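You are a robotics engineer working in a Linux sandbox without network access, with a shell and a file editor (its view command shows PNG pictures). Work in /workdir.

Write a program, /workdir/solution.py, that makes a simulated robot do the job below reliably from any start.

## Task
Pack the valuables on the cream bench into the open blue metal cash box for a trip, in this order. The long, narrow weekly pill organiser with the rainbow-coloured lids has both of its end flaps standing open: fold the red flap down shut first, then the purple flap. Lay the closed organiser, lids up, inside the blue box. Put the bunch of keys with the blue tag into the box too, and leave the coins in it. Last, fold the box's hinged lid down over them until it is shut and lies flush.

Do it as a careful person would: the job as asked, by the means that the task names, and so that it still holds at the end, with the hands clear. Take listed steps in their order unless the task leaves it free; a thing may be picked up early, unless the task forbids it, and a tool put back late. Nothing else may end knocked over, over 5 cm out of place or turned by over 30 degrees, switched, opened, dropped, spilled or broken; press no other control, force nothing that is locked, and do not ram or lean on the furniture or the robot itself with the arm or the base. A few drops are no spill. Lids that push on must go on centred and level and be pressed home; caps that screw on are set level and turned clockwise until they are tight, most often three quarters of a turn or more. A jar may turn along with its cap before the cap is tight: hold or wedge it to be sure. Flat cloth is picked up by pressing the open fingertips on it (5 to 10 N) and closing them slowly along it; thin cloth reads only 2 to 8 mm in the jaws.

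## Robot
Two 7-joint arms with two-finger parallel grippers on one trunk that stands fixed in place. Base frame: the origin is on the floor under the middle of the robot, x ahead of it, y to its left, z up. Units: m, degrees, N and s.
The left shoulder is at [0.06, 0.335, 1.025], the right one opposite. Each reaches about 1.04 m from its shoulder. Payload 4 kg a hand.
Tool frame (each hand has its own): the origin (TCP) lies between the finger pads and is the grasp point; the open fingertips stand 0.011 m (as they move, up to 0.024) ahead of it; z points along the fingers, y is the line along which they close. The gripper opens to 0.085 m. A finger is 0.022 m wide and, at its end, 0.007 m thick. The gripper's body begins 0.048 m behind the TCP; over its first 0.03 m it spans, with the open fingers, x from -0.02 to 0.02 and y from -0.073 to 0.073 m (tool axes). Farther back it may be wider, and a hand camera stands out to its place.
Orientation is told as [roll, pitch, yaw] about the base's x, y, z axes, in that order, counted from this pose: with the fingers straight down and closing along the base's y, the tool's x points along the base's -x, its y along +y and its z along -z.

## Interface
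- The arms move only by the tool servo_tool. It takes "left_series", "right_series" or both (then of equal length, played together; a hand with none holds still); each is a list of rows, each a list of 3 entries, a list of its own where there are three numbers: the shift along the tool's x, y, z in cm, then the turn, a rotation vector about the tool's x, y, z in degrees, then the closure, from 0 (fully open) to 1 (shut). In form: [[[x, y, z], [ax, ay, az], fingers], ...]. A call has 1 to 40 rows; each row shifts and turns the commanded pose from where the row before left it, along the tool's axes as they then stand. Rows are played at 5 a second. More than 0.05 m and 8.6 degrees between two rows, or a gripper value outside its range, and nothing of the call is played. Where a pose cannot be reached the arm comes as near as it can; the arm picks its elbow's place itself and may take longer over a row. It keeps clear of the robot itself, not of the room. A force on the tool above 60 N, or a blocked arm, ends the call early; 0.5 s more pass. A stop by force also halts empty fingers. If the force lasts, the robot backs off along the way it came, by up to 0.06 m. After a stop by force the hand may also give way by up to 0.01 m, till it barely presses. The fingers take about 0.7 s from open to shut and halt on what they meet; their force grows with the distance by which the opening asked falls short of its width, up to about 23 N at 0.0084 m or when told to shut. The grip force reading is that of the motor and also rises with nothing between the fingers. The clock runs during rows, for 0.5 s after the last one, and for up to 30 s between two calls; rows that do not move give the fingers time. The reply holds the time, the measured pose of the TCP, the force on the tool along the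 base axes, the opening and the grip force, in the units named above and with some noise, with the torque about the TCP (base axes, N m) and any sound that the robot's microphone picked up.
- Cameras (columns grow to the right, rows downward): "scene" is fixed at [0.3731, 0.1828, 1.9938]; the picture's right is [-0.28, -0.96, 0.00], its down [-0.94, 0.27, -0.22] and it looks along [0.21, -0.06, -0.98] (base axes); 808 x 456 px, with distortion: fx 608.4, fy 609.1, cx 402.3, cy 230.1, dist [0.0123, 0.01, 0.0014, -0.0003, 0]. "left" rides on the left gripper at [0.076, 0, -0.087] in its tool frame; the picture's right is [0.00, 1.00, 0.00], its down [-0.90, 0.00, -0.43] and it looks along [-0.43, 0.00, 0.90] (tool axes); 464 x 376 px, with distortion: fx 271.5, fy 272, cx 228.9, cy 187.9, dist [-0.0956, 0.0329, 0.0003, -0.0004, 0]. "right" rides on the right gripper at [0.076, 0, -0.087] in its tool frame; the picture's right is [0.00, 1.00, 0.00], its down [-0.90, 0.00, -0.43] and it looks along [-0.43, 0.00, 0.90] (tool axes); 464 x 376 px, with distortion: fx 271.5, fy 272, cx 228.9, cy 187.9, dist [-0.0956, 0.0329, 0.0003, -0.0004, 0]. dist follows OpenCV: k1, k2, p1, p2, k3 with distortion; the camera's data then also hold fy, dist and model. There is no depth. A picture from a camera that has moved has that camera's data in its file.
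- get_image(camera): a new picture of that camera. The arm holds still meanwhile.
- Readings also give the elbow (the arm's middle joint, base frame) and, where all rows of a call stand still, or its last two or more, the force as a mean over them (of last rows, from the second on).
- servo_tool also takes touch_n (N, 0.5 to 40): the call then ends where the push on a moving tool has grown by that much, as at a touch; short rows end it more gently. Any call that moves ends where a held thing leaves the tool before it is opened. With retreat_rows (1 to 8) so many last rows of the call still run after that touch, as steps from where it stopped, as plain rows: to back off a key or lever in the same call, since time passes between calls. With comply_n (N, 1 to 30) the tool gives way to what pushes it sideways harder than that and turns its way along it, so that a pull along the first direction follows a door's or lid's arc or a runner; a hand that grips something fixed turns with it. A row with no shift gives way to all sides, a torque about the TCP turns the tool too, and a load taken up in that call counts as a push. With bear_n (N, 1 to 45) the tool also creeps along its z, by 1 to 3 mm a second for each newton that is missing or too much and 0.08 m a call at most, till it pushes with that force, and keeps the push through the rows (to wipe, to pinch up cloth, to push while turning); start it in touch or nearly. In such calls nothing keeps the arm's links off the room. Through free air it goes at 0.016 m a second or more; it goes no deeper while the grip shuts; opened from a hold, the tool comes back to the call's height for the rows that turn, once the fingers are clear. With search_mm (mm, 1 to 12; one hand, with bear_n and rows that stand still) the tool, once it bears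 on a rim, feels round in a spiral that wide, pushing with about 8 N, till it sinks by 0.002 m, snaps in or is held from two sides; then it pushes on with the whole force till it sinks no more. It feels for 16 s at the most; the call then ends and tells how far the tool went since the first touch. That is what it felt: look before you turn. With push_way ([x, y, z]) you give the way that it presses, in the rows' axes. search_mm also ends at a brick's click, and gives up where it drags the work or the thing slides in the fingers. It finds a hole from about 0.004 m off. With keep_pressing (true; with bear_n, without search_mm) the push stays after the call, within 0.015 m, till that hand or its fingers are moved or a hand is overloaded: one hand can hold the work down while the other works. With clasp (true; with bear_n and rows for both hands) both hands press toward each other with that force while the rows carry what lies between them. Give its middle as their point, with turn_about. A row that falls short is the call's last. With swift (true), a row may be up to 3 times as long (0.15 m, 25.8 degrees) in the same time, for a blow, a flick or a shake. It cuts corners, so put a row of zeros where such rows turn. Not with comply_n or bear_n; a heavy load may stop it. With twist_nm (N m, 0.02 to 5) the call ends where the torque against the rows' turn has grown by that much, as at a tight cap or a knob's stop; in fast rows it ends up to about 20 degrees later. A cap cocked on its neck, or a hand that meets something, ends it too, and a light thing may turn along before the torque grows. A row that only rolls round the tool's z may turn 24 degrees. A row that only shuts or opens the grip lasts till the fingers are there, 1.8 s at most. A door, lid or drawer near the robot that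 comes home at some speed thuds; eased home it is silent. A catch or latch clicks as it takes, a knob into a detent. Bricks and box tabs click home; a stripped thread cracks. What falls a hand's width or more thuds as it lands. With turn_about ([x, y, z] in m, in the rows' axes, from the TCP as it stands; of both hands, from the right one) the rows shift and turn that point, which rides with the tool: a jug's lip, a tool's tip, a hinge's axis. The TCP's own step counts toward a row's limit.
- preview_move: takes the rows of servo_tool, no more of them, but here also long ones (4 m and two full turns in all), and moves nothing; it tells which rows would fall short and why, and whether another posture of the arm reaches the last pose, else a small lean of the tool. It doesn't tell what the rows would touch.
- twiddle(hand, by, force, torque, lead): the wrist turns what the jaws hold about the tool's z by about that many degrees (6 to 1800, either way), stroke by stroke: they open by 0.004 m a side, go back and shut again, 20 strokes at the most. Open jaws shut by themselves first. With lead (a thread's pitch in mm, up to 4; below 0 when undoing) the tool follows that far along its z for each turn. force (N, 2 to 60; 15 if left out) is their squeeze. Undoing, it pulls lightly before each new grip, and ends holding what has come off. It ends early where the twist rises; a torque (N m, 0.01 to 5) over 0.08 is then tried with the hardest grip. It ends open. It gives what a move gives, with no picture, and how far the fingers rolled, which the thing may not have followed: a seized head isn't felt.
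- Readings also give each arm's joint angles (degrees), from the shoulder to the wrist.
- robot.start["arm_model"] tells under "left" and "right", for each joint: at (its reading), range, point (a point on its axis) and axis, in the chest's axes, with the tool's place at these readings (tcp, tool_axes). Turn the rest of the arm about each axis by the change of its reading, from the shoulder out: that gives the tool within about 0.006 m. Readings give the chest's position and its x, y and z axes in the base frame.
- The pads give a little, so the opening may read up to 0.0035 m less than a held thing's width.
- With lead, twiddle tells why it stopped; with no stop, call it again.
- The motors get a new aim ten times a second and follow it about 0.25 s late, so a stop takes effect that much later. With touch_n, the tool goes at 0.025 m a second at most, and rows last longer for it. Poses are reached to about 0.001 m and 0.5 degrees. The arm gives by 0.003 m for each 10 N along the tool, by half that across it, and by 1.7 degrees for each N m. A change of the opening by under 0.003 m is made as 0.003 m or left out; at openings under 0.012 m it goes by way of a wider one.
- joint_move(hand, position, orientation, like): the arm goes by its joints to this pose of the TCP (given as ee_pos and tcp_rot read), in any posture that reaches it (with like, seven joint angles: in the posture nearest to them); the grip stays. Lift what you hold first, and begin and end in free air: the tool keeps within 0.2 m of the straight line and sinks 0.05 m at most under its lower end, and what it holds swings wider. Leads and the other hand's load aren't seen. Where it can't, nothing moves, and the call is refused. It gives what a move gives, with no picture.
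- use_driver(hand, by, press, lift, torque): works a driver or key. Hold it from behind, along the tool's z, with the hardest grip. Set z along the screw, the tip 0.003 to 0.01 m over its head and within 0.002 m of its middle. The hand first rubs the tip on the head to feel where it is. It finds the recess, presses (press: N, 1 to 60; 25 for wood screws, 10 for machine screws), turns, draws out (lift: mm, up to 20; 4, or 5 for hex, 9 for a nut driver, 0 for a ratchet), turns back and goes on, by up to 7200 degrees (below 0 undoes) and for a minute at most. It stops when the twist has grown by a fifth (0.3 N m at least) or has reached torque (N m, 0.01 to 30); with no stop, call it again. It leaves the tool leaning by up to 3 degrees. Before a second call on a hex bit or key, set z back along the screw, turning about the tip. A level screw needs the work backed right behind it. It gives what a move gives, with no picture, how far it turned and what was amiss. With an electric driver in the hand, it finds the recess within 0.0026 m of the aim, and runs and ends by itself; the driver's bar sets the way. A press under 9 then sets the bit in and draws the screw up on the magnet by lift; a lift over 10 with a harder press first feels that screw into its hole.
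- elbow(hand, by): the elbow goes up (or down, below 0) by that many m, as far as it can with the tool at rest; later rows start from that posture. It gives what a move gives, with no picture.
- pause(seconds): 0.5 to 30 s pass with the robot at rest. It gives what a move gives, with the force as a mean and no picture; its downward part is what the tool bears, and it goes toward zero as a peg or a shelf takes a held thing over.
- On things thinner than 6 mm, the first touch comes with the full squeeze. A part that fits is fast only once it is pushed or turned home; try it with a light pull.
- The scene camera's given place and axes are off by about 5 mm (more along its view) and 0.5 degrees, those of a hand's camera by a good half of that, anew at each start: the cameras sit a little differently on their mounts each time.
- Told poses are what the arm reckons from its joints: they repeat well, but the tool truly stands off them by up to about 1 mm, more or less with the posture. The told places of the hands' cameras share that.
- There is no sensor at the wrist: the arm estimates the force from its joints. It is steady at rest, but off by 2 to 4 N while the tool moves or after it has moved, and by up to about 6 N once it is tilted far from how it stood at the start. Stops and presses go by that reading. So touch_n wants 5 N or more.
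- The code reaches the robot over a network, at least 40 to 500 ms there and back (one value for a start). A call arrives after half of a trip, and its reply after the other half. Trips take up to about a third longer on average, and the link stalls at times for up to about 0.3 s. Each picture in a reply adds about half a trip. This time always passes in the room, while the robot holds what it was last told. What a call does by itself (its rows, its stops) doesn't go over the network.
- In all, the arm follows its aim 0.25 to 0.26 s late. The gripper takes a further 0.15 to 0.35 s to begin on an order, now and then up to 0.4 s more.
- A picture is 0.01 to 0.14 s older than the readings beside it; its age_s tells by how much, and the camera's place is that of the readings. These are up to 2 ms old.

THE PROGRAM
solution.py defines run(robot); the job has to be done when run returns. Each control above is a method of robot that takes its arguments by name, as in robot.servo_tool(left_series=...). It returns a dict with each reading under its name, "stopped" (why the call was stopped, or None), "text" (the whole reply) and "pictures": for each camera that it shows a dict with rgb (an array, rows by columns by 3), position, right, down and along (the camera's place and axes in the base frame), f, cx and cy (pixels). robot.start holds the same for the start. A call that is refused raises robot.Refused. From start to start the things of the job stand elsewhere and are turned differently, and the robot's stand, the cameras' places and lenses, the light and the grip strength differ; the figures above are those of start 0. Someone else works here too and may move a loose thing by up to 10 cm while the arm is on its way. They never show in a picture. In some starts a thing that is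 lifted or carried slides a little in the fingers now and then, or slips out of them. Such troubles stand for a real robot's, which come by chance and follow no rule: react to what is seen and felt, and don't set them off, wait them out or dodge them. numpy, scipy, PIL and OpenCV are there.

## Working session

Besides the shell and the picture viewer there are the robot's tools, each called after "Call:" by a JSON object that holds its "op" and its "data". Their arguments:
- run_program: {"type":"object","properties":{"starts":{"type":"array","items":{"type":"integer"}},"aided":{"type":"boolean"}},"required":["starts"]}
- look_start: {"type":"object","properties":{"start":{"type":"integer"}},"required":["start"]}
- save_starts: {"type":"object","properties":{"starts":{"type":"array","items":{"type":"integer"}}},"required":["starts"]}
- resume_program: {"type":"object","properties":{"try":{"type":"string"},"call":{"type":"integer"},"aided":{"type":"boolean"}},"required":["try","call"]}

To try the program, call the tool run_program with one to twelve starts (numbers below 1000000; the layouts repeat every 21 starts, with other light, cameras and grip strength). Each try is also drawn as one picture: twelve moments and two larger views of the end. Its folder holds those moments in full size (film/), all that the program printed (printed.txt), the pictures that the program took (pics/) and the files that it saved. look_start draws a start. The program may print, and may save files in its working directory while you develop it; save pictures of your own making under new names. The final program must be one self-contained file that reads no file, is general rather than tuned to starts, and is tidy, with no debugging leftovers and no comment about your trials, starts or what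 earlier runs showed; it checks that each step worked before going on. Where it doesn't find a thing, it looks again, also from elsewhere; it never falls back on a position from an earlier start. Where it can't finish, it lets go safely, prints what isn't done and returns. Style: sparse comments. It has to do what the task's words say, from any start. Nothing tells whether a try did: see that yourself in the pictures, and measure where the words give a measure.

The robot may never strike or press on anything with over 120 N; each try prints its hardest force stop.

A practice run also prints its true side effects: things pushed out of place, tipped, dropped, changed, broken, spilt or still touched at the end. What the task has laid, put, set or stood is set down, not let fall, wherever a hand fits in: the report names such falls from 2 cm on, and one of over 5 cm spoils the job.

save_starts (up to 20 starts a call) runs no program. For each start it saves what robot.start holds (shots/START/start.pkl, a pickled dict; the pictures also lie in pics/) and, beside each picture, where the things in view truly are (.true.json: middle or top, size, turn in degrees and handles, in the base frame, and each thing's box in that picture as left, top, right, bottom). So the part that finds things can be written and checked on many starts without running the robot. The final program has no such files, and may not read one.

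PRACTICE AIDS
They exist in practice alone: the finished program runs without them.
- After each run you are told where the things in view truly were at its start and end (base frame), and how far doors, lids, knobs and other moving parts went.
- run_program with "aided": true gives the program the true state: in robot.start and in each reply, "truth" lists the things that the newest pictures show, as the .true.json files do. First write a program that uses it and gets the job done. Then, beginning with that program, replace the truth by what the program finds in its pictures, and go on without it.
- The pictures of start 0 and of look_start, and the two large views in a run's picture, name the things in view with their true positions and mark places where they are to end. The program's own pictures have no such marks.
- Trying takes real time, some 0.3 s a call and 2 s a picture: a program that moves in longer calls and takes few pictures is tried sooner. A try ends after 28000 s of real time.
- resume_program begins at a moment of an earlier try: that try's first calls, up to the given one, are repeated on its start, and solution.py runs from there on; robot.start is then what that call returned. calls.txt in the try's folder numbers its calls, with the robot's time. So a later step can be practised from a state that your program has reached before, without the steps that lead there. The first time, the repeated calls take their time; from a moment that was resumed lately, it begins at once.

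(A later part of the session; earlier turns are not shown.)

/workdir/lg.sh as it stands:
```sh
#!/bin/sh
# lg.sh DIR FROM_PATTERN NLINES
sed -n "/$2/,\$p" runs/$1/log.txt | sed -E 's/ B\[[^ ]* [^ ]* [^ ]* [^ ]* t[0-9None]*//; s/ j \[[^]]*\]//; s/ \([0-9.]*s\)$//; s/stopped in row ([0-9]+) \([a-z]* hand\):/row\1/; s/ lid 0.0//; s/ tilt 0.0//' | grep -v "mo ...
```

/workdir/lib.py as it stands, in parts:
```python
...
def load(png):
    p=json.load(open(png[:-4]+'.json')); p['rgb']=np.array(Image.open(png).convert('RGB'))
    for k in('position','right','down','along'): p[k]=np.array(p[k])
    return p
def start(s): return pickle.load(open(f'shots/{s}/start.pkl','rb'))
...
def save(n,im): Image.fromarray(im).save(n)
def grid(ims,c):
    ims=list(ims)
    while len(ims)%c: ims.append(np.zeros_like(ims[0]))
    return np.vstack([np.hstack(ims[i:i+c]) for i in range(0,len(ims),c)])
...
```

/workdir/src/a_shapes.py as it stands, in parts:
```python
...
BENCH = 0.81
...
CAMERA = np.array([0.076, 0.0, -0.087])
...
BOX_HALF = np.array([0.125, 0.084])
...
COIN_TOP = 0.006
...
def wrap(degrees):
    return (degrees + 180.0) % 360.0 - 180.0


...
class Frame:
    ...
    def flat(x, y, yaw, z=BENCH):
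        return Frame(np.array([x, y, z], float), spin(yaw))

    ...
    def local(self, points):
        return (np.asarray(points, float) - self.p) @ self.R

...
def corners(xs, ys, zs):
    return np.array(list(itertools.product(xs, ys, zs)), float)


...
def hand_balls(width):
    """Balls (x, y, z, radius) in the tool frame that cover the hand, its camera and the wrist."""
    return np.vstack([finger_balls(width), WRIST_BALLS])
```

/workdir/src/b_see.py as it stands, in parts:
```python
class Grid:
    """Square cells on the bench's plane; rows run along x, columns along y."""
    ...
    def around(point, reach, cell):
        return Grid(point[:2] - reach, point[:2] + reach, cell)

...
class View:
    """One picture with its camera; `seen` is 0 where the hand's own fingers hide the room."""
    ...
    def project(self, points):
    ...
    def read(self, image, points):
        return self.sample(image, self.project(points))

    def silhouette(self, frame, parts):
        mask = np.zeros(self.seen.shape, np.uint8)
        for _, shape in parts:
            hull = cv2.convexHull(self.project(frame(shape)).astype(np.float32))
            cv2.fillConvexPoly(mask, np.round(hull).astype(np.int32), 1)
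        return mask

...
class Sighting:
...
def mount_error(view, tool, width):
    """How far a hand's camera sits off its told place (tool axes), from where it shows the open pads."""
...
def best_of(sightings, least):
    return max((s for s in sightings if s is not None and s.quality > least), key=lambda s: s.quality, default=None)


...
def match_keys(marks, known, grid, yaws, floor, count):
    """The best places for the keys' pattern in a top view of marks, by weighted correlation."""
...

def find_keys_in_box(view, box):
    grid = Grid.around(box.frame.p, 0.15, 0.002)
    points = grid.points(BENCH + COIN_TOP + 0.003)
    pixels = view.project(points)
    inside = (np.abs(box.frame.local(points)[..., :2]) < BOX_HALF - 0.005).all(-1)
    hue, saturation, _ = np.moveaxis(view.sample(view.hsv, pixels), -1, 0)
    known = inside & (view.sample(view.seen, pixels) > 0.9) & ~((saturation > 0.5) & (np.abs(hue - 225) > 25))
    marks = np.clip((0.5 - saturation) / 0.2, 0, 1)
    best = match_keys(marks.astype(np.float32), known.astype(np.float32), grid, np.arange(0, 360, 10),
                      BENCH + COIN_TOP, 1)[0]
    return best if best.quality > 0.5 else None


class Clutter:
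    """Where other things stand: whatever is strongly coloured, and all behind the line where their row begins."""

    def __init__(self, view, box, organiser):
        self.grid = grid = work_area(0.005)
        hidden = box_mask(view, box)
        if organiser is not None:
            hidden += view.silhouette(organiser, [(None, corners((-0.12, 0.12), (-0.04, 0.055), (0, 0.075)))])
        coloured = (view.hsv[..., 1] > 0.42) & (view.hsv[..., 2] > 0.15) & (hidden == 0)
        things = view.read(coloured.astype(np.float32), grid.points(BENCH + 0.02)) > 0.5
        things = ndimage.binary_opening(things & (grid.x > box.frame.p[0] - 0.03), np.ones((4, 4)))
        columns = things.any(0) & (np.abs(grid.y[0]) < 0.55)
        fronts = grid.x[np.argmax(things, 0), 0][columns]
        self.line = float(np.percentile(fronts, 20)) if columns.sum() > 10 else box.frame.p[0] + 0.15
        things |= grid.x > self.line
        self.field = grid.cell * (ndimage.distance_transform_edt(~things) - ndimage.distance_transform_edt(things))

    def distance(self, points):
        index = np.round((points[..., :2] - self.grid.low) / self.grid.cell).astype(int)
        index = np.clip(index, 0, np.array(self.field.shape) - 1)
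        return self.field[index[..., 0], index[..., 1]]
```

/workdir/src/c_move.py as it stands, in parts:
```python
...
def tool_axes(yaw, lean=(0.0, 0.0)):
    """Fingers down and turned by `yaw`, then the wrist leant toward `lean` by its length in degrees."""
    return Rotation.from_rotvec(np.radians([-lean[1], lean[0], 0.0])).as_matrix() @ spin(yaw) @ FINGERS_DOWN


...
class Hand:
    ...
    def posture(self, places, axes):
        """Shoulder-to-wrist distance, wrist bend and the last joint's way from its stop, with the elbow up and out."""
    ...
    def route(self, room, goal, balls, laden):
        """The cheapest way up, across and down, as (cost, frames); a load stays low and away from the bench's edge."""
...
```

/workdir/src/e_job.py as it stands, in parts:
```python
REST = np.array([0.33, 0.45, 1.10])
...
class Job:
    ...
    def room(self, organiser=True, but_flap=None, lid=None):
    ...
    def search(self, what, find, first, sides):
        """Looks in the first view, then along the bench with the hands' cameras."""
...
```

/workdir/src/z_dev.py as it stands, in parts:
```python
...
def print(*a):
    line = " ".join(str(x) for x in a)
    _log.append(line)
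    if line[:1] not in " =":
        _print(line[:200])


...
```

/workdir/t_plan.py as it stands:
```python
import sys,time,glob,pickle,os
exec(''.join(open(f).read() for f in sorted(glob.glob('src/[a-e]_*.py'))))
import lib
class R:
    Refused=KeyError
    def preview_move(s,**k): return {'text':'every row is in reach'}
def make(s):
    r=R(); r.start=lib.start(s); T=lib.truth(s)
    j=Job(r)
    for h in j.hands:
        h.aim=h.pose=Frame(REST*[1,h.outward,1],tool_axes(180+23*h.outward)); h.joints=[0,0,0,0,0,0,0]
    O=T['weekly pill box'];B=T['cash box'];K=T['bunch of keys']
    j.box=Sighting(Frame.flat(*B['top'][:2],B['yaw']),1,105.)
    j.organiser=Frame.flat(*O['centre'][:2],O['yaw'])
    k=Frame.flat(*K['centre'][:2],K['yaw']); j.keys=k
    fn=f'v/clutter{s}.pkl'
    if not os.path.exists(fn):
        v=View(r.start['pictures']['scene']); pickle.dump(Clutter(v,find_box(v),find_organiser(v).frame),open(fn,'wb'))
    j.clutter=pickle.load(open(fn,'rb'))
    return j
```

```bash
cd /workdir && ./lg.sh 019_start4 "== pack_keys" 45; echo ------; ./lg.sh 019_start3 "== pack_keys" 70
```

```text
== pack_keys
  [52] t107 l n20 tn- [0.329, 0.45, 1.1] F [-0.1, -1.1, 0.0] w 0.0847  
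  [53] get_image scene  O[0.647, 0.012, 0.827] -77.0 t0 K[0.737, -0.461, 0.813] -106.0 t0 cas105.0
    search_keys: ['[0.735, -0.455, 0.81] yaw -105.0 ERR [-2.0, 6.0] 1.0']
    choose: right [0.699, -0.487, 0.954] yaw -150 lean [-11.0, -11.0] d0.659 bend 73-73 wind 219/219
  [55] t117 r n15 tn- [0.7, -0.486, 0.957] F [0.7, 0.7, -0.3] w 0.0851  
  [56] get_image right  O[0.647, 0.012, 0.827] -77.0 t0 K[0.737, -0.461, 0.813] -106.0 t0 cas105.0
    find_keys: q0.75 [0.739, -0.463, 0.81] yaw -106.0 ERR [2.0, -2.0] 0.0
    choose: right [0.736, -0.462, 0.826] yaw -28 lean [-9.0, 5.0] d0.650 bend 61-68 wind 325/324
  [58] t127 r n19 tn- [0.727, -0.454, 0.901] F [-1.2, -0.3, -1.1] w 0.0851  
  [59] get_image right  O[0.647, 0.012, 0.827] -77.0 t0 K[0.737, -0.461, 0.813] -106.0 t0 cas105.0
    find_keys: q0.80 [0.736, -0.461, 0.81] yaw -106.0 ERR [-1.0, 0.0] 0.0
  [60] t135 r n16 tn8 [0.735, -0.459, 0.827] F [-2.7, 1.0, -1.7] w 0.0851  
  [61] t138 r n1 tn- [0.737, -0.457, 0.835] F [-2.4, 3.5, 5.7] w 0.0444  
While putting the keys into the box: the fingers did not close on it.
== let_go
  [62] t138 r n1 tn- [0.737, -0.457, 0.835] F [-2.4, 3.5, 5.7] w 0.0444  
  [63] t141 r n1 tn- [0.737, -0.457, 0.835] F [-1.8, 1.9, -1.7] w 0.0847  
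  [64] t142 r n5 tn- [0.723, -0.452, 0.902] F [-0.2, 0.7, -1.2] w 0.0847  
  [65] t147 r n16 tn- [0.331, -0.45, 1.1] F [1.6, -0.7, 0.7] w 0.0847  
  [66] get_image scene  O[0.647, 0.012, 0.827] -77.0 t0 K[0.734, -0.466, 0.813] -92.0 t0 cas105.0
    find_box: q1.00 lid 105.0 [0.624, 0.008, 0.81] yaw 102.6 ERR [-1.8, 0.8] -0.4
    fit_organiser: q0.97 [0.646, 0.012, 0.81] yaw -77.5 ERR [-0.7, 0.3] -0.5
    fit_organiser: q0.40 [0.62, 0.007, 0.81] yaw -78.6 ERR [-27.1, -5.3] -1.6
    fit_organiser: q0.97 [0.646, 0.012, 0.81] yaw -77.5 ERR [-0.7, 0.3] -0.5
    choose: left [0.583, 0.023, 1.144] yaw -150 lean [-15.0, 0.0] d0.684 bend 94-94 wind 254/254
  [68] t155 l n18 tn- [0.582, 0.022, 1.143] F [-1.8, 1.0, -0.6] w 0.0851  
  [69] get_image left  O[0.647, 0.012, 0.827] -77.0 t0 K[0.734, -0.466, 0.813] -92.0 t0 cas105.0
    fit_organiser: q0.97 [0.646, 0.012, 0.81] yaw -77.5 ERR [-0.7, 0.3] -0.5
    fit_organiser: q0.40 [0.62, 0.007, 0.81] yaw -78.6 ERR [-27.1, -5.3] -1.6
    fit_organiser: q0.97 [0.646, 0.012, 0.81] yaw -77.5 ERR [-0.7, 0.3] -0.5
    choose: left [0.594, 0.011, 1.014] yaw -150 lean [-15.0, 0.0] d0.628 bend 74-74 wind 263/263
  [71] t160 l n6 tn- [0.593, 0.011, 1.014] F [-0.6, 0.8, 0.1] w 0.0847  
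  [72] get_image left  O[0.647, 0.012, 0.827] -77.0 t0 K[0.734, -0.466, 0.813] -92.0 t0 cas105.0
    fit_organiser: q0.96 [0.647, 0.011, 0.816] yaw -77.5 ERR [0.4, -0.6] -0.5
    fit_organiser: q0.96 [0.647, 0.011, 0.816] yaw -77.5 ERR [0.4, -0.6] -0.5
    fit_organiser: q0.96 [0.647, 0.011, 0.816] yaw -77.5 ERR [0.4, -0.6] -0.5
    flap_angle: 0
    flap_angle: 0
    survey: box q0.99 lid 105.8 [0.626, 0.006, 0.81] yaw 102.6 ERR [-0.2, -0.8] -0.4 scene_error [4.5 0.2 0. ]
== pack_keys
  [73] t168 l n19 tn- [0.329, 0.45, 1.101] F [0.0, -0.4, -0.3] w 0.0847  
  [74] get_image scene  O[0.647, 0.012, 0.827] -77.0 t0 K[0.734, -0.466, 0.813] -92.0 t0 cas105.0
    search_keys: ['[0.733, -0.462, 0.81] yaw -90.0 ERR [-1.5, 3.5] 2.0']
    choose: right [0.7, -0.499, 0.954] yaw -120 lean [-11.0, -11.0] d0.664 bend 74-74 wind 251/251
------
== pack_keys
  [57] t133 l n21 tn- [0.33, 0.45, 1.1] F [-0.1, -0.6, 0.1] w 0.0852  
  [58] get_image scene  O[0.698, -0.048, 0.827] 91.0 t0 K[0.714, -0.382, 0.813] -84.0 t0 cas105.0
    search_keys: ['[0.723, -0.378, 0.81] yaw -90.0 ERR [8.5, 4.5] -6.0']
    choose: right [0.69, -0.414, 0.954] yaw -120 lean [-11.0, -11.0] d0.632 bend 68-68 wind 241/241
  [60] t143 r n15 tn- [0.69, -0.413, 0.954] F [2.4, -2.1, 0.4] w 0.0852  
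  [61] get_image right  O[0.698, -0.048, 0.827] 91.0 t0 K[0.714, -0.382, 0.813] -84.0 t0 cas105.0
    find_keys: q0.83 [0.718, -0.383, 0.81] yaw -84.0 ERR [3.5, -0.5] -0.0
    choose: right [0.718, -0.383, 0.824] yaw -174 lean [-0.0, -0.0] d0.684 bend 73-83 wind 179/177
  [63] t151 r n10 tn- [0.716, -0.382, 0.898] F [2.4, -1.6, 1.1] w 0.0852  
  [64] get_image right  O[0.698, -0.048, 0.827] 91.0 t0 K[0.714, -0.382, 0.813] -84.0 t0 cas105.0
    find_keys: q0.68 [0.72, -0.38, 0.81] yaw -86.0 ERR [5.5, 2.5] -2.0
  [65] t160 r n16 tn8 [0.718, -0.379, 0.823] F [2.0, -0.6, 1.7] w 0.0852  
  [66] t163 r n1 tn- [0.719, -0.378, 0.827] F [2.8, 0.1, 4.2] w 0.07  
  [67] t164 r n3 tn- [0.718, -0.379, 0.848] F [1.7, -1.5, -1.8] w 0.07  
    choose: right [0.758, -0.049, 0.839] yaw -179 lean [-24.0, 0.0] d0.661 bend 52-59 wind 135/130
  [69] t169 r n20 tn- [0.718, -0.379, 0.918] F [0.6, -1.8, 2.0] w 0.0392 row5 the held thing left the tool 
While putting the keys into the box: the right hand did not arrive (row5 the held thing left the tool; the commanded pose is now the measured one).
== let_go
  [70] t170 r n1 tn- [0.718, -0.379, 0.918] F [0.5, -1.7, 1.8] w 0.0  
  [71] t174 r n16 tn- [0.329, -0.45, 1.1] F [3.1, 0.1, 0.4] w 0.0  
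  [72] get_image scene  O[0.698, -0.048, 0.827] 91.0 t0 K[0.711, -0.385, 0.813] -82.0 t0 cas105.0
    find_box: q0.98 lid 105.0 [0.721, -0.051, 0.81] yaw -87.9 ERR [3.5, -0.9] 1.1
    fit_organiser: q0.99 [0.702, -0.047, 0.81] yaw 91.2 ERR [3.7, 1.2] 0.2
    fit_organiser: q0.99 [0.702, -0.047, 0.81] yaw 91.1 ERR [3.8, 1.1] 0.1
    fit_organiser: q0.99 [0.702, -0.047, 0.81] yaw 91.2 ERR [3.7, 1.2] 0.2
    choose: right [0.593, -0.051, 1.123] yaw 180 lean [-30.0, 0.0] d0.598 bend 72-72 wind 122/122
  [74] t184 r n17 tn- [0.593, -0.051, 1.124] F [1.7, -1.6, -0.7] w 0.0848  
  [75] get_image right  O[0.698, -0.048, 0.827] 91.0 t0 K[0.711, -0.385, 0.813] -82.0 t0 cas105.0
    fit_organiser: q0.99 [0.702, -0.047, 0.81] yaw 91.2 ERR [3.7, 1.2] 0.2
    fit_organiser: q0.99 [0.702, -0.047, 0.81] yaw 91.1 ERR [3.8, 1.1] 0.1
    fit_organiser: q0.99 [0.702, -0.047, 0.81] yaw 91.2 ERR [3.7, 1.2] 0.2
    choose: right [0.657, -0.047, 1.014] yaw 180 lean [-15.0, 0.0] d0.659 bend 77-77 wind 137/137
  [77] t191 r n6 tn- [0.656, -0.047, 1.014] F [0.8, -1.3, 0.7] w 0.0848  
  [78] get_image right  O[0.698, -0.048, 0.827] 91.0 t0 K[0.711, -0.385, 0.813] -82.0 t0 cas105.0
    fit_organiser: q0.99 [0.699, -0.048, 0.816] yaw 90.7 ERR [0.8, -0.5] -0.3
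    fit_organiser: q0.36 [0.728, -0.048, 0.816] yaw 91.0 ERR [29.8, -0.1] -0.0
    fit_organiser: q0.99 [0.699, -0.048, 0.816] yaw 90.7 ERR [0.8, -0.5] -0.3
    flap_angle: 0
    flap_angle: 0
    survey: box q0.98 lid 103.5 [0.721, -0.051, 0.81] yaw -88.8 ERR [4.2, -0.8] 0.2 scene_error [6.1 1.9 0. ]
== pack_keys
    choose: right [0.712, -0.05, 0.966] yaw 180 lean [-15.0, 0.0] d0.683 bend 76-76 wind 141/141
  [80] t197 r n4 tn- [0.712, -0.049, 0.968] F [1.7, -2.9, 0.1] w 0.0848  
  [81] get_image right  O[0.698, -0.048, 0.827] 91.0 t0 K[0.711, -0.385, 0.813] -82.0 t0 cas105.0
    find_keys_in_box: q0.54 [0.689, 0.049, 0.816] yaw 170.0 ERR [-21.8, 434.2] -108.0
== shut_lid
    choose: right [0.753, -0.122, 1.03] yaw -179 lean [-45.0, 0.0] d0.724 bend 44-61 wind 154/111
  [83] t207 r n17 tn- [0.912, -0.117, 1.079] F [2.6, -3.9, 0.1] w 0.0  
  [84] get_image scene  O[0.698, -0.048, 0.827] 91.0 t0 K[0.711, -0.385, 0.813] -82.0 t0 cas105.0
    box_has_moved: False
  [85] t211 r n10 tn9 [0.913, -0.117, 1.03] F [2.9, -4.5, 1.2] w 0.0  
  [86] t218 r n32 tn25 [0.754, -0.12, 1.03] F [3.3, -3.1, -0.8] w 0.0  click
    choose: right [0.669, -0.052, 0.933] yaw -179 lean [-12.0, 0.0] d0.666 bend 70-76 wind 140/138
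  [88] t221 r n6 tn- [0.676, -0.05, 0.968] F [2.1, -0.8, 0.4] w 0.0  
  [89] t224 r n9 tn12 [0.669, -0.05, 0.934] F [3.5, -2.7, 0.9] w 0.0  
  [90] t225 r n1 tn- [0.67, -0.05, 0.929] F [2.8, -2.8, 2.1] w 0.0  
  [91] t226 r n1 tn- [0.67, -0.05, 0.926] F [3.4, -2.7, 1.5] w 0.0  
  [92] t227 r n1 tn- [0.67, -0.05, 0.922] F [3.4, -2.8, 1.6] w 0.0  
  [93] t228 r n1 tn- [0.67, -0.05, 0.918] F [2.0, -3.4, 2.6] w 0.0  
  [94] t229 r n1 tn- [0.67, -0.05, 0.918] F [0.2, -4.3, 7.4] w 0.0  
  [95] t230 r n1 tn- [0.67, -0.05, 0.918] F [-1.8, -5.2, 12.2] w 0.0  
  [96] t232 r n2 tn- [0.67, -0.051, 0.933] F [0.8, -2.1, -0.5] w 0.0  
    press: top 0.0819 clicked False
  [97] t233 r n3 tn- [0.659, -0.051, 0.983] F [2.9, -1.9, -2.0] w 0.0  
  [98] t238 r n19 tn- [0.331, -0.448, 1.101] F [3.8, 0.7, -0.6] w 0.0  
  [99] get_image scene  O[0.698, -0.048, 0.827] 91.0 t0 K[0.711, -0.385, 0.813] -82.0 t0 
    find_box: q0.88 lid -0.0 [0.722, -0.062, 0.81] yaw 91.6 ERR [5.2, -12.2] -179.4
== let_go
The box is packed and shut.
```

```bash
cd /workdir && cat > t_park.py <<'E'
exec(open('t_plan.py').read())
for s in range(41):
    r=R(); r.start=lib.start(s); j=Job(r); line='%2d'%s
    for h in j.hands:
        goal=Frame(REST * [1, h.outward, 1], tool_axes(float(np.clip(h.yaw, 110, 250))))
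        c,fr=h.route(j.room(),goal,hand_balls(h.width),False)
        d,b,w=h.posture(h.aim.p[None],h.aim.R[None])
        line+=' | %s %s rot %s j7 %.0f yaw %.0f d%.2f b%.0f w%.0f c%.1f'%(h.side[0],np.round(h.aim.p,2),np.round(r.start[h.side+'_tcp_rot']),h.joints[6],h.yaw,d[0],b[0],w[0],c)
    print(line)
E
python3 t_park.py
```

```text
 0 | l [0.41 0.22 1.16] rot [0. 0. 0.] j7 158 yaw 0 d0.58 b98 w37 c0.0 | r [ 0.37 -0.07  1.18] rot [0. 0. 0.] j7 140 yaw 360 d0.61 b102 w303 c0.0
 1 | l [0.27 0.61 1.14] rot [ 0. -0.  0.] j7 -128 yaw 360 d0.55 b94 w327 c0.0 | r [ 0.37 -0.07  1.14] rot [0. 0. 0.] j7 140 yaw 360 d0.59 b95 w302 c0.0
 2 | l [0.32 0.33 1.23] rot [-0.  0. -0.] j7 157 yaw -0 d0.58 b110 w20 c0.0 | r [0.46 0.02 1.14] rot [0. 0. 0.] j7 137 yaw 360 d0.68 b105 w307 c0.0
 3 | l [0.34 0.31 1.23] rot [-0. -0. -0.] j7 160 yaw -0 d0.59 b109 w24 c0.0 | r [ 0.37 -0.06  1.14] rot [0. 0. 0.] j7 139 yaw 360 d0.60 b96 w301 c0.0
 4 | l [0.36 0.41 1.18] rot [ 0.  0. -0.] j7 -166 yaw 360 d0.56 b100 w6 c9.0 | r [ 0.54 -0.06  1.14] rot [ 0.  0. -0.] j7 146 yaw 360 d0.70 b108 w321 c0.0
 5 | l [0.39 0.25 1.19] rot [0. 0. 0.] j7 142 yaw 0 d0.58 b102 w33 c0.0 | r [ 0.36 -0.1   1.17] rot [0. 0. 0.] j7 143 yaw 360 d0.60 b100 w305 c0.0
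 6 | l [0.36 0.29 1.14] rot [0. 0. 0.] j7 128 yaw 0 d0.52 b94 w30 c0.0 | r [ 0.37 -0.06  1.14] rot [0. 0. 0.] j7 140 yaw 360 d0.59 b96 w301 c0.0
 7 | l [0.31 0.34 1.21] rot [0. 0. 0.] j7 140 yaw 0 d0.55 b106 w20 c0.0 | r [ 0.46 -0.04  1.14] rot [ 0. -0.  0.] j7 142 yaw 360 d0.65 b101 w310 c0.0
 8 | l [0.31 0.22 1.21] rot [ 0.  0. -0.] j7 148 yaw -0 d0.57 b106 w45 c0.0 | r [ 0.36 -0.12  1.16] rot [0. 0. 0.] j7 145 yaw 360 d0.58 b98 w306 c0.0
 9 | l [0.35 0.29 1.21] rot [-0. -0. -0.] j7 -153 yaw 360 d0.57 b105 w27 c105.0 | r [ 0.36 -0.1   1.14] rot [0. 0. 0.] j7 142 yaw 360 d0.57 b95 w304 c0.0
10 | l [0.38 0.26 1.17] rot [ 0. -0. -0.] j7 142 yaw -0 d0.56 b99 w33 c0.0 | r [ 0.37 -0.05  1.14] rot [0. 0. 0.] j7 141 yaw 360 d0.60 b96 w301 c0.0
11 | l [0.4  0.23 1.14] rot [ 0. -0.  0.] j7 148 yaw 0 d0.56 b94 w37 c0.0 | r [ 0.44 -0.14  1.14] rot [0. 0. 0.] j7 145 yaw 360 d0.60 b96 w316 c0.0
12 | l [0.35 0.14 1.17] rot [0. 0. 0.] j7 146 yaw 0 d0.57 b98 w53 c0.0 | r [ 0.36 -0.11  1.2 ] rot [ 0.  0. -0.] j7 143 yaw 360 d0.61 b105 w306 c0.0
13 | l [0.34 0.16 1.18] rot [0. 0. 0.] j7 150 yaw 0 d0.57 b101 w51 c0.0 | r [ 0.43 -0.16  1.14] rot [0. 0. 0.] j7 148 yaw 360 d0.59 b96 w317 c0.0
14 | l [0.4  0.22 1.14] rot [0. 0. 0.] j7 136 yaw 0 d0.56 b94 w38 c0.0 | r [ 0.41 -0.21  1.17] rot [0. 0. 0.] j7 152 yaw 360 d0.59 b99 w323 c0.0
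15 | l [0.3  0.23 1.25] rot [ 0.  0. -0.] j7 151 yaw -0 d0.60 b114 w43 c1.6 | r [ 0.46 -0.03  1.14] rot [0. 0. 0.] j7 142 yaw 360 d0.66 b102 w309 c0.0
16 | l [0.35 0.29 1.21] rot [ 0. -0.  0.] j7 139 yaw 0 d0.57 b105 w27 c0.0 | r [ 0.46 -0.01  1.14] rot [0. 0. 0.] j7 139 yaw 360 d0.67 b103 w308 c0.0
17 | l [0.35 0.3  1.17] rot [ 0. -0. -0.] j7 144 yaw -0 d0.54 b99 w27 c0.0 | r [ 0.37 -0.06  1.14] rot [ 0. -0.  0.] j7 139 yaw 360 d0.60 b96 w301 c0.0
18 | l [0.44 0.41 1.14] rot [0. 0. 0.] j7 -149 yaw 360 d0.57 b95 w7 c8.7 | r [ 0.37 -0.06  1.14] rot [0. 0. 0.] j7 139 yaw 360 d0.60 b96 w301 c0.0
19 | l [0.4  0.23 1.14] rot [0. 0. 0.] j7 160 yaw 0 d0.56 b94 w37 c0.0 | r [ 0.37 -0.07  1.14] rot [ 0. -0.  0.] j7 140 yaw 360 d0.59 b95 w302 c0.0
20 | l [0.4  0.23 1.14] rot [0. 0. 0.] j7 162 yaw 0 d0.55 b94 w36 c0.0 | r [ 0.36 -0.09  1.14] rot [0. 0. 0.] j7 142 yaw 360 d0.58 b95 w303 c0.0
21 | l [0.28 0.6  1.14] rot [0. 0. 0.] j7 -129 yaw 360 d0.55 b94 w329 c0.0 | r [ 0.36 -0.1   1.17] rot [0. 0. 0.] j7 142 yaw 360 d0.59 b99 w304 c0.0
22 | l [0.38 0.25 1.17] rot [-0.  0.  0.] j7 160 yaw 0 d0.56 b99 w33 c0.0 | r [ 0.37 -0.08  1.14] rot [-0. -0.  0.] j7 141 yaw 360 d0.58 b95 w302 c0.0
23 | l [0.31 0.34 1.22] rot [-0. -0.  0.] j7 148 yaw -0 d0.56 b108 w18 c0.0 | r [ 0.46 -0.04  1.17] rot [0. 0. 0.] j7 142 yaw 360 d0.67 b107 w312 c0.0
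24 | l [0.25 0.63 1.2 ] rot [0. 0. 0.] j7 -119 yaw 360 d0.60 b105 w321 c0.0 | r [ 0.46 -0.03  1.14] rot [ 0.  0. -0.] j7 141 yaw 360 d0.66 b102 w309 c0.0
25 | l [0.21 0.64 1.14] rot [0. 0. 0.] j7 -113 yaw 360 d0.55 b94 w316 c0.0 | r [0.46 0.01 1.14] rot [0. 0. 0.] j7 138 yaw 360 d0.68 b104 w308 c0.0
26 | l [0.32 0.2  1.21] rot [0. 0. 0.] j7 152 yaw 0 d0.57 b105 w47 c0.0 | r [ 0.37 -0.09  1.18] rot [0. 0. 0.] j7 142 yaw 360 d0.61 b102 w304 c0.0
27 | l [0.33 0.32 1.24] rot [ 0. -0. -0.] j7 145 yaw -0 d0.59 b110 w22 c0.0 | r [ 0.46 -0.04  1.14] rot [ 0.  0. -0.] j7 137 yaw 360 d0.65 b101 w310 c0.0
28 | l [0.36 0.4  1.17] rot [-0.  0.  0.] j7 -166 yaw 360 d0.55 b98 w7 c9.1 | r [ 0.37 -0.04  1.14] rot [0. 0. 0.] j7 138 yaw 360 d0.61 b97 w300 c0.0
29 | l [0.31 0.22 1.25] rot [0. 0. 0.] j7 151 yaw 0 d0.60 b113 w44 c0.0 | r [ 0.37 -0.09  1.17] rot [0. 0. 0.] j7 142 yaw 360 d0.60 b99 w304 c0.0
30 | l [0.36 0.28 1.18] rot [ 0.  0. -0.] j7 171 yaw -0 d0.56 b100 w29 c0.0 | r [ 0.36 -0.1   1.14] rot [0. 0. 0.] j7 142 yaw 360 d0.57 b95 w304 c0.0
31 | l [0.25 0.62 1.21] rot [0. 0. 0.] j7 -120 yaw 360 d0.60 b106 w321 c0.0 | r [ 0.37 -0.07  1.14] rot [0. 0. 0.] j7 140 yaw 360 d0.59 b95 w302 c0.0
32 | l [0.32 0.2  1.23] rot [ 0. -0.  0.] j7 143 yaw 0 d0.59 b109 w46 c0.0 | r [ 0.35 -0.14  1.19] rot [ 0.  0. -0.] j7 147 yaw 360 d0.59 b102 w308 c0.0
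33 | l [0.44 0.15 1.14] rot [ 0. -0. -0.] j7 146 yaw -0 d0.60 b96 w44 c0.0 | r [ 0.35 -0.12  1.19] rot [-0.  0.  0.] j7 145 yaw 360 d0.60 b103 w307 c0.0
34 | l [0.38 0.26 1.17] rot [ 0. -0.  0.] j7 167 yaw 0 d0.56 b99 w32 c0.0 | r [ 0.36 -0.11  1.14] rot [0. 0. 0.] j7 143 yaw 360 d0.57 b95 w304 c0.0
35 | l [0.31 0.57 1.14] rot [-0.  0.  0.] j7 -136 yaw 360 d0.55 b94 w337 c0.0 | r [ 0.43 -0.16  1.14] rot [0. 0. 0.] j7 148 yaw 360 d0.59 b96 w318 c0.0
36 | l [0.36 0.29 1.2 ] rot [-0.  0.  0.] j7 172 yaw 0 d0.57 b103 w28 c0.0 | r [ 0.37 -0.07  1.14] rot [0. 0. 0.] j7 140 yaw 360 d0.59 b95 w302 c0.0
37 | l [0.41 0.36 1.14] rot [ 0. -0.  0.] j7 153 yaw 0 d0.55 b94 w15 c0.0 | r [ 0.46 -0.01  1.14] rot [ 0. -0.  0.] j7 139 yaw 360 d0.67 b103 w309 c0.0
38 | l [0.43 0.33 1.14] rot [ 0. -0.  0.] j7 144 yaw 0 d0.56 b94 w19 c0.0 | r [0.46 0.   1.18] rot [0. 0. 0.] j7 141 yaw 360 d0.70 b111 w310 c0.0
39 | l [0.34 0.32 1.23] rot [0. 0. 0.] j7 169 yaw 0 d0.59 b110 w23 c0.0 | r [ 0.37 -0.05  1.14] rot [0. 0. 0.] j7 149 yaw 360 d0.60 b96 w301 c0.0
40 | l [0.31 0.21 1.22] rot [0. 0. 0.] j7 146 yaw 0 d0.58 b108 w46 c0.0 | r [ 0.35 -0.13  1.2 ] rot [ 0.  0. -0.] j7 145 yaw 360 d0.60 b104 w307 c0.0
```

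```bash
cd /workdir && ls runs/019_start3/pics | head -80 | tr '\n' ' '; grep -B1 "find_keys_in_box" runs/01[2-9]*/log.txt | sed -E 's/ O\[.*//' | cut -c1-150
```

```text
000_left.json 000_left.png 000_right.json 000_right.png 000_scene.json 000_scene.png 005_scene.json 005_scene.png 009_right.json 009_right.png 014_left.json 014_left.png 019_left.json 019_left.png 040_left.json 040_left.png 057_left.json 057_left.png 064_scene.json 064_scene.png 065_left.json 065_left.png 073_left.json 073_left.png 075_scene.json 075_scene.png 079_right.json 079_right.png 083_right.json 083_right.png 093_scene.json 093_scene.png 096_right.json 096_right.png 100_right.json 100_right.png 104_right.json 104_right.png 108_scene.json 108_scene.png 125_scene.json 125_scene.png runs/016_start0/log.txt-    mount_error: [-3.3 -3.1  4.2] 0.39 (0.3s)
runs/016_start0/log.txt:    find_keys_in_box: q0.75 lid 0.0 [0.688, -0.256, 0.816] yaw 60.0 tilt 0.0 ERR [-5.9, 2.3] -12.0 (2.0s)
--
runs/016_start1/log.txt-    mount_error: [-0.7  2.  -5.1] 0.39 (0.3s)
runs/016_start1/log.txt:    find_keys_in_box: q0.52 lid 0.0 [0.637, -0.234, 0.816] yaw 140.0 tilt 0.0 ERR [83.2, -118.2] -154.0 (1.8s)
--
runs/016_start2/log.txt-    mount_error: [-1.3  3.8 -0.3] 0.36 (0.3s)
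runs/016_start2/log.txt:    find_keys_in_box: q0.71 lid 0.0 [0.594, 0.069, 0.816] yaw 40.0 tilt 0.0 ERR [-2.0, 7.1] 36.0 (1.9s)
--
runs/019_start3/log.txt-    mount_error: [-1.5  0.5  2.6] 0.40 (0.3s)
runs/019_start3/log.txt:    find_keys_in_box: q0.54 lid 0.0 [0.689, 0.049, 0.816] yaw 170.0 tilt 0.0 ERR [-21.8, 434.2] -108.0 (1.9s)
--
runs/019_start4/log.txt-    mount_error: [ 5.1 -1.1 -5. ] 0.39 (0.2s)
runs/019_start4/log.txt:    find_keys_in_box: q0.51 lid 0.0 [0.602, -0.034, 0.816] yaw -10.0 tilt 0.0 ERR [32.8, -66.8] 55.0 (1.8s)
--
runs/019_start6/log.txt-    mount_error: [-0.6  2.9 -0.7] 0.51 (0.4s)
runs/019_start6/log.txt:    find_keys_in_box: q0.72 lid 0.0 [0.679, 0.049, 0.816] yaw -80.0 tilt 0.0 ERR [-1.1, -1.5] 1.0 (2.4s)
--
runs/019_start7/log.txt-    mount_error: [-1.9 -1.9  2.3] 0.36 (0.4s)
runs/019_start7/log.txt:    find_keys_in_box: q0.61 lid 0.0 [0.704, -0.067, 0.816] yaw -60.0 tilt 0.0 ERR [102.7, -59.0] 21.0 (2.5s)
--
runs/019_start8/log.txt-    mount_error: [ 2.8  2.1 -1.3] 0.35 (0.4s)
runs/019_start8/log.txt:    find_keys_in_box: q0.51 lid 0.0 [0.674, -0.13, 0.816] yaw 70.0 tilt 0.0 ERR [90.8, -79.8] 146.0 (2.7s)
```

```bash
cd /workdir && cat > t_inbox_list.py <<'E'
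import glob,re,lib,numpy as np,cv2,json
L=[]
for d in sorted(glob.glob('runs/01[69]_start*')):
    try: lines=open(d+'/log.txt').read().split('\n')
    except: continue
    n=0; pics=sorted(p for p in glob.glob(d+'/pics/*.png') if not p.split('/')[-1].startswith('000'))
    for l in lines:
        if 'get_image' in l: n+=1
        if 'find_keys_in_box' in l: L.append(pics[n-1]); print(d,len(pics),n,pics[n-1])
json.dump(L,open('v/inbox.json','w'))
ims=[]
for p in L:
    im=lib.load(p)['rgb']; im=cv2.resize(im,(464,376)); cv2.putText(im,p[5:15],(5,20),0,0.6,(255,255,0),2); ims.append(im)
lib.save('v/inbox.png',lib.grid(ims,4))
E
python3 t_inbox_list.py
```

```text
runs/016_start0 28 26 runs/016_start0/pics/140_right.png
runs/016_start1 16 14 runs/016_start1/pics/087_right.png
runs/016_start2 22 20 runs/016_start2/pics/112_right.png
runs/019_start3 18 16 runs/019_start3/pics/104_right.png
runs/019_start4 22 20 runs/019_start4/pics/117_right.png
runs/019_start6 16 14 runs/019_start6/pics/092_right.png
runs/019_start7 16 14 runs/019_start7/pics/086_right.png
runs/019_start8 16 14 runs/019_start8/pics/093_right.png
```

View /workdir/v/inbox.png

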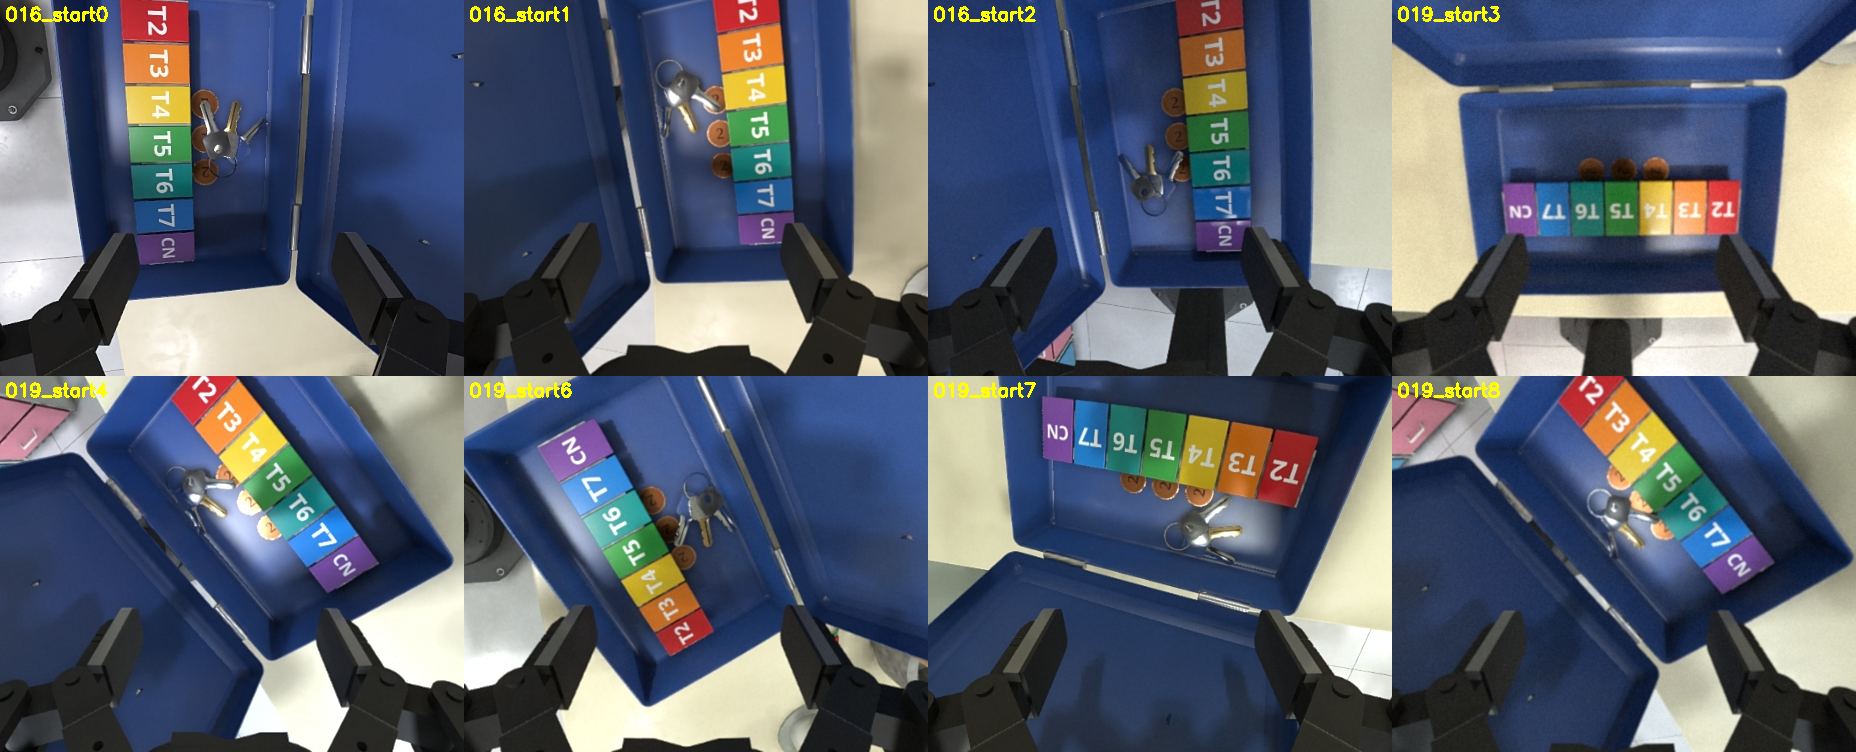

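```bash
cd /workdir && cat > t_inbox.py <<'E'
exec(open('t_plan.py').read())
import json,re
def view_of(p):
    c=lib.load(p); A=np.array([c['right'],c['down'],c['along']])
    T=np.array([[0,1,0],[-0.90,0,-0.43],[-0.43,0,0.90]]); T/=np.linalg.norm(T,axis=1)[:,None]
    Rm=A.T@T; tool=Frame(c['position']-Rm@CAMERA,Rm)
    e,sc=mount_error(View(c),tool,0.085)
    return View({**c,'position':c['position']+Rm@e},tool,0.085)
def cases():
    out=[]
    for d in sorted(glob.glob('runs/0[12][0-9]_start*')):
        if d[5:8]<'016': continue
        try: lines=open(d+'/log.txt').read().split('\n')
        except: continue
        n=0; pics=sorted(p for p in glob.glob(d+'/pics/*.png') if not p.split('/')[-1].startswith('000'))
        for i,l in enumerate(lines):
            if 'get_image' not in l: continue
            n+=1
            if 'scene' in l or n>len(pics): continue
            m=re.search(r'O\[([^\]]*)\] (\S+) .*K\[([^\]]*)\] (\S+) .*B\[([^\]]*)\] (\S+)',l)
            if not m: continue
            O,K,B=[np.array(eval(m.group(k))) for k in(1,3,5)]
            box=Sighting(Frame.flat(*B[:2],float(m.group(6))),1,105.)
            if abs(O[2]-0.827)<0.004 and np.linalg.norm(O[:2]-B[:2])<0.05 and 'cas105' in l:
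                out.append((pics[n-1],box,Frame.flat(*O[:2],float(m.group(2)),0.815),K,float(m.group(4)),any('find_keys_in_box' in x for x in lines[i+1:i+3])))
    return out
if __name__=='__main__':
  ims=[]
  for p,box,org,K,kyaw,asked in cases():
    v=view_of(p); c=v.project(box.frame((0,0.04,0)))
    if not(0<c[0]<464 and 0<c[1]<376) or np.linalg.norm(v.eye-box.frame.p)>0.33: continue
    r=find_keys_in_box(v,box,org)
    print(p[5:],'asked' if asked else '     ','truth in' if np.linalg.norm(K[:2]-box.frame.p[:2])<0.12 else 'truth out',r and 'q%.2f err %s %.0f'%(r.quality,np.round((r.frame.p-K)[:2]*1000),wrap(r.frame.yaw-kyaw)))
    ims.append(cv2.resize(DBG,(300,300)))
  lib.save('v/inbox2.png',lib.grid(ims,6))
E
python3 - <<'E'
s=open('/workdir/src/b_see.py').read()
a=s.index('def find_keys_in_box'); b=s.index('class Clutter')
s=s[:a]+'''def find_keys_in_box(view, box, organiser):
    """The keys are where the floor lacks its blue; glare pales that blue but does not take it away."""
    grid = Grid.around(box.frame.p, 0.15, 0.002)
    points = grid.points(BENCH + COIN_TOP + 0.003)
    inside = (np.abs(box.frame.local(points)[..., :2]) < BOX_HALF - 0.005).all(-1)
    hidden = view.silhouette(organiser, [(None, corners((-0.108, 0.108), (-0.031, 0.024), (0.0, 0.027)))])
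    red, _, blue = np.moveaxis(view.read(view.rgb, points), -1, 0)
    known = inside & (view.read(view.seen * (1 - hidden), points) > 0.9) & (red - blue < 0.2) & (blue < 0.97)
    if known.sum() < 500:
        return None
    marks = np.clip(1.5 - 2 * (blue - red) / np.median((blue - red)[known]), 0, 1)
    global DBG; DBG=(np.dstack([marks*known,marks*known,np.maximum(marks*known,0.5*~known)])*255).astype(np.uint8)
    return best_of(match_keys(marks.astype(np.float32), known.astype(np.float32), grid, np.arange(0, 360, 10),
                              BENCH + COIN_TOP, 1), 0.0)


'''+s[b:]
open('/workdir/src/b_see.py','w').write(s)
E
python3 t_inbox.py
```

```text
016_start0/pics/065_left.png       truth out q0.37 err [ 36. 226.] 136
016_start0/pics/092_right.png       truth out q0.57 err [-100.  238.] 86
016_start0/pics/116_right.png       truth out q0.59 err [-87. 245.] 87
016_start0/pics/140_right.png asked truth in q0.68 err [-9.  6.] -22
016_start1/pics/060_left.png       truth out q0.54 err [ -3. 180.] 70
016_start1/pics/087_right.png asked truth in q0.74 err [ 4. -3.] -4
016_start2/pics/062_left.png       truth out q0.54 err [-36. 320.] -35
016_start2/pics/087_left.png       truth out q0.55 err [ 35. 356.] -22
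016_start2/pics/112_right.png asked truth in q0.74 err [-1.  9.] 36
019_start3/pics/073_left.png       truth out q0.57 err [-63. 320.] -126
019_start3/pics/100_right.png       truth out q0.42 err [ 36. 363.] 92
019_start3/pics/104_right.png asked truth out q0.54 err [ 32. 347.] 92
019_start4/pics/066_left.png       truth out q0.45 err [-151.  354.] 166
019_start4/pics/093_left.png       truth out q0.50 err [-148.  359.] 132
019_start4/pics/117_right.png asked truth in q0.70 err [ 7. -2.] -5
019_start6/pics/065_left.png       truth out q0.56 err [-45. 538.] 170
019_start6/pics/092_right.png asked truth in q0.71 err [ 8. -1.] 41
019_start7/pics/060_left.png       truth out q0.56 err [-71. 342.] -13
019_start7/pics/086_right.png asked truth in q0.76 err [11. -3.] -19
019_start8/pics/067_left.png       truth out q0.40 err [-120.  152.] 14
019_start8/pics/093_right.png asked truth in q0.76 err [ 5. -1.] -14
```

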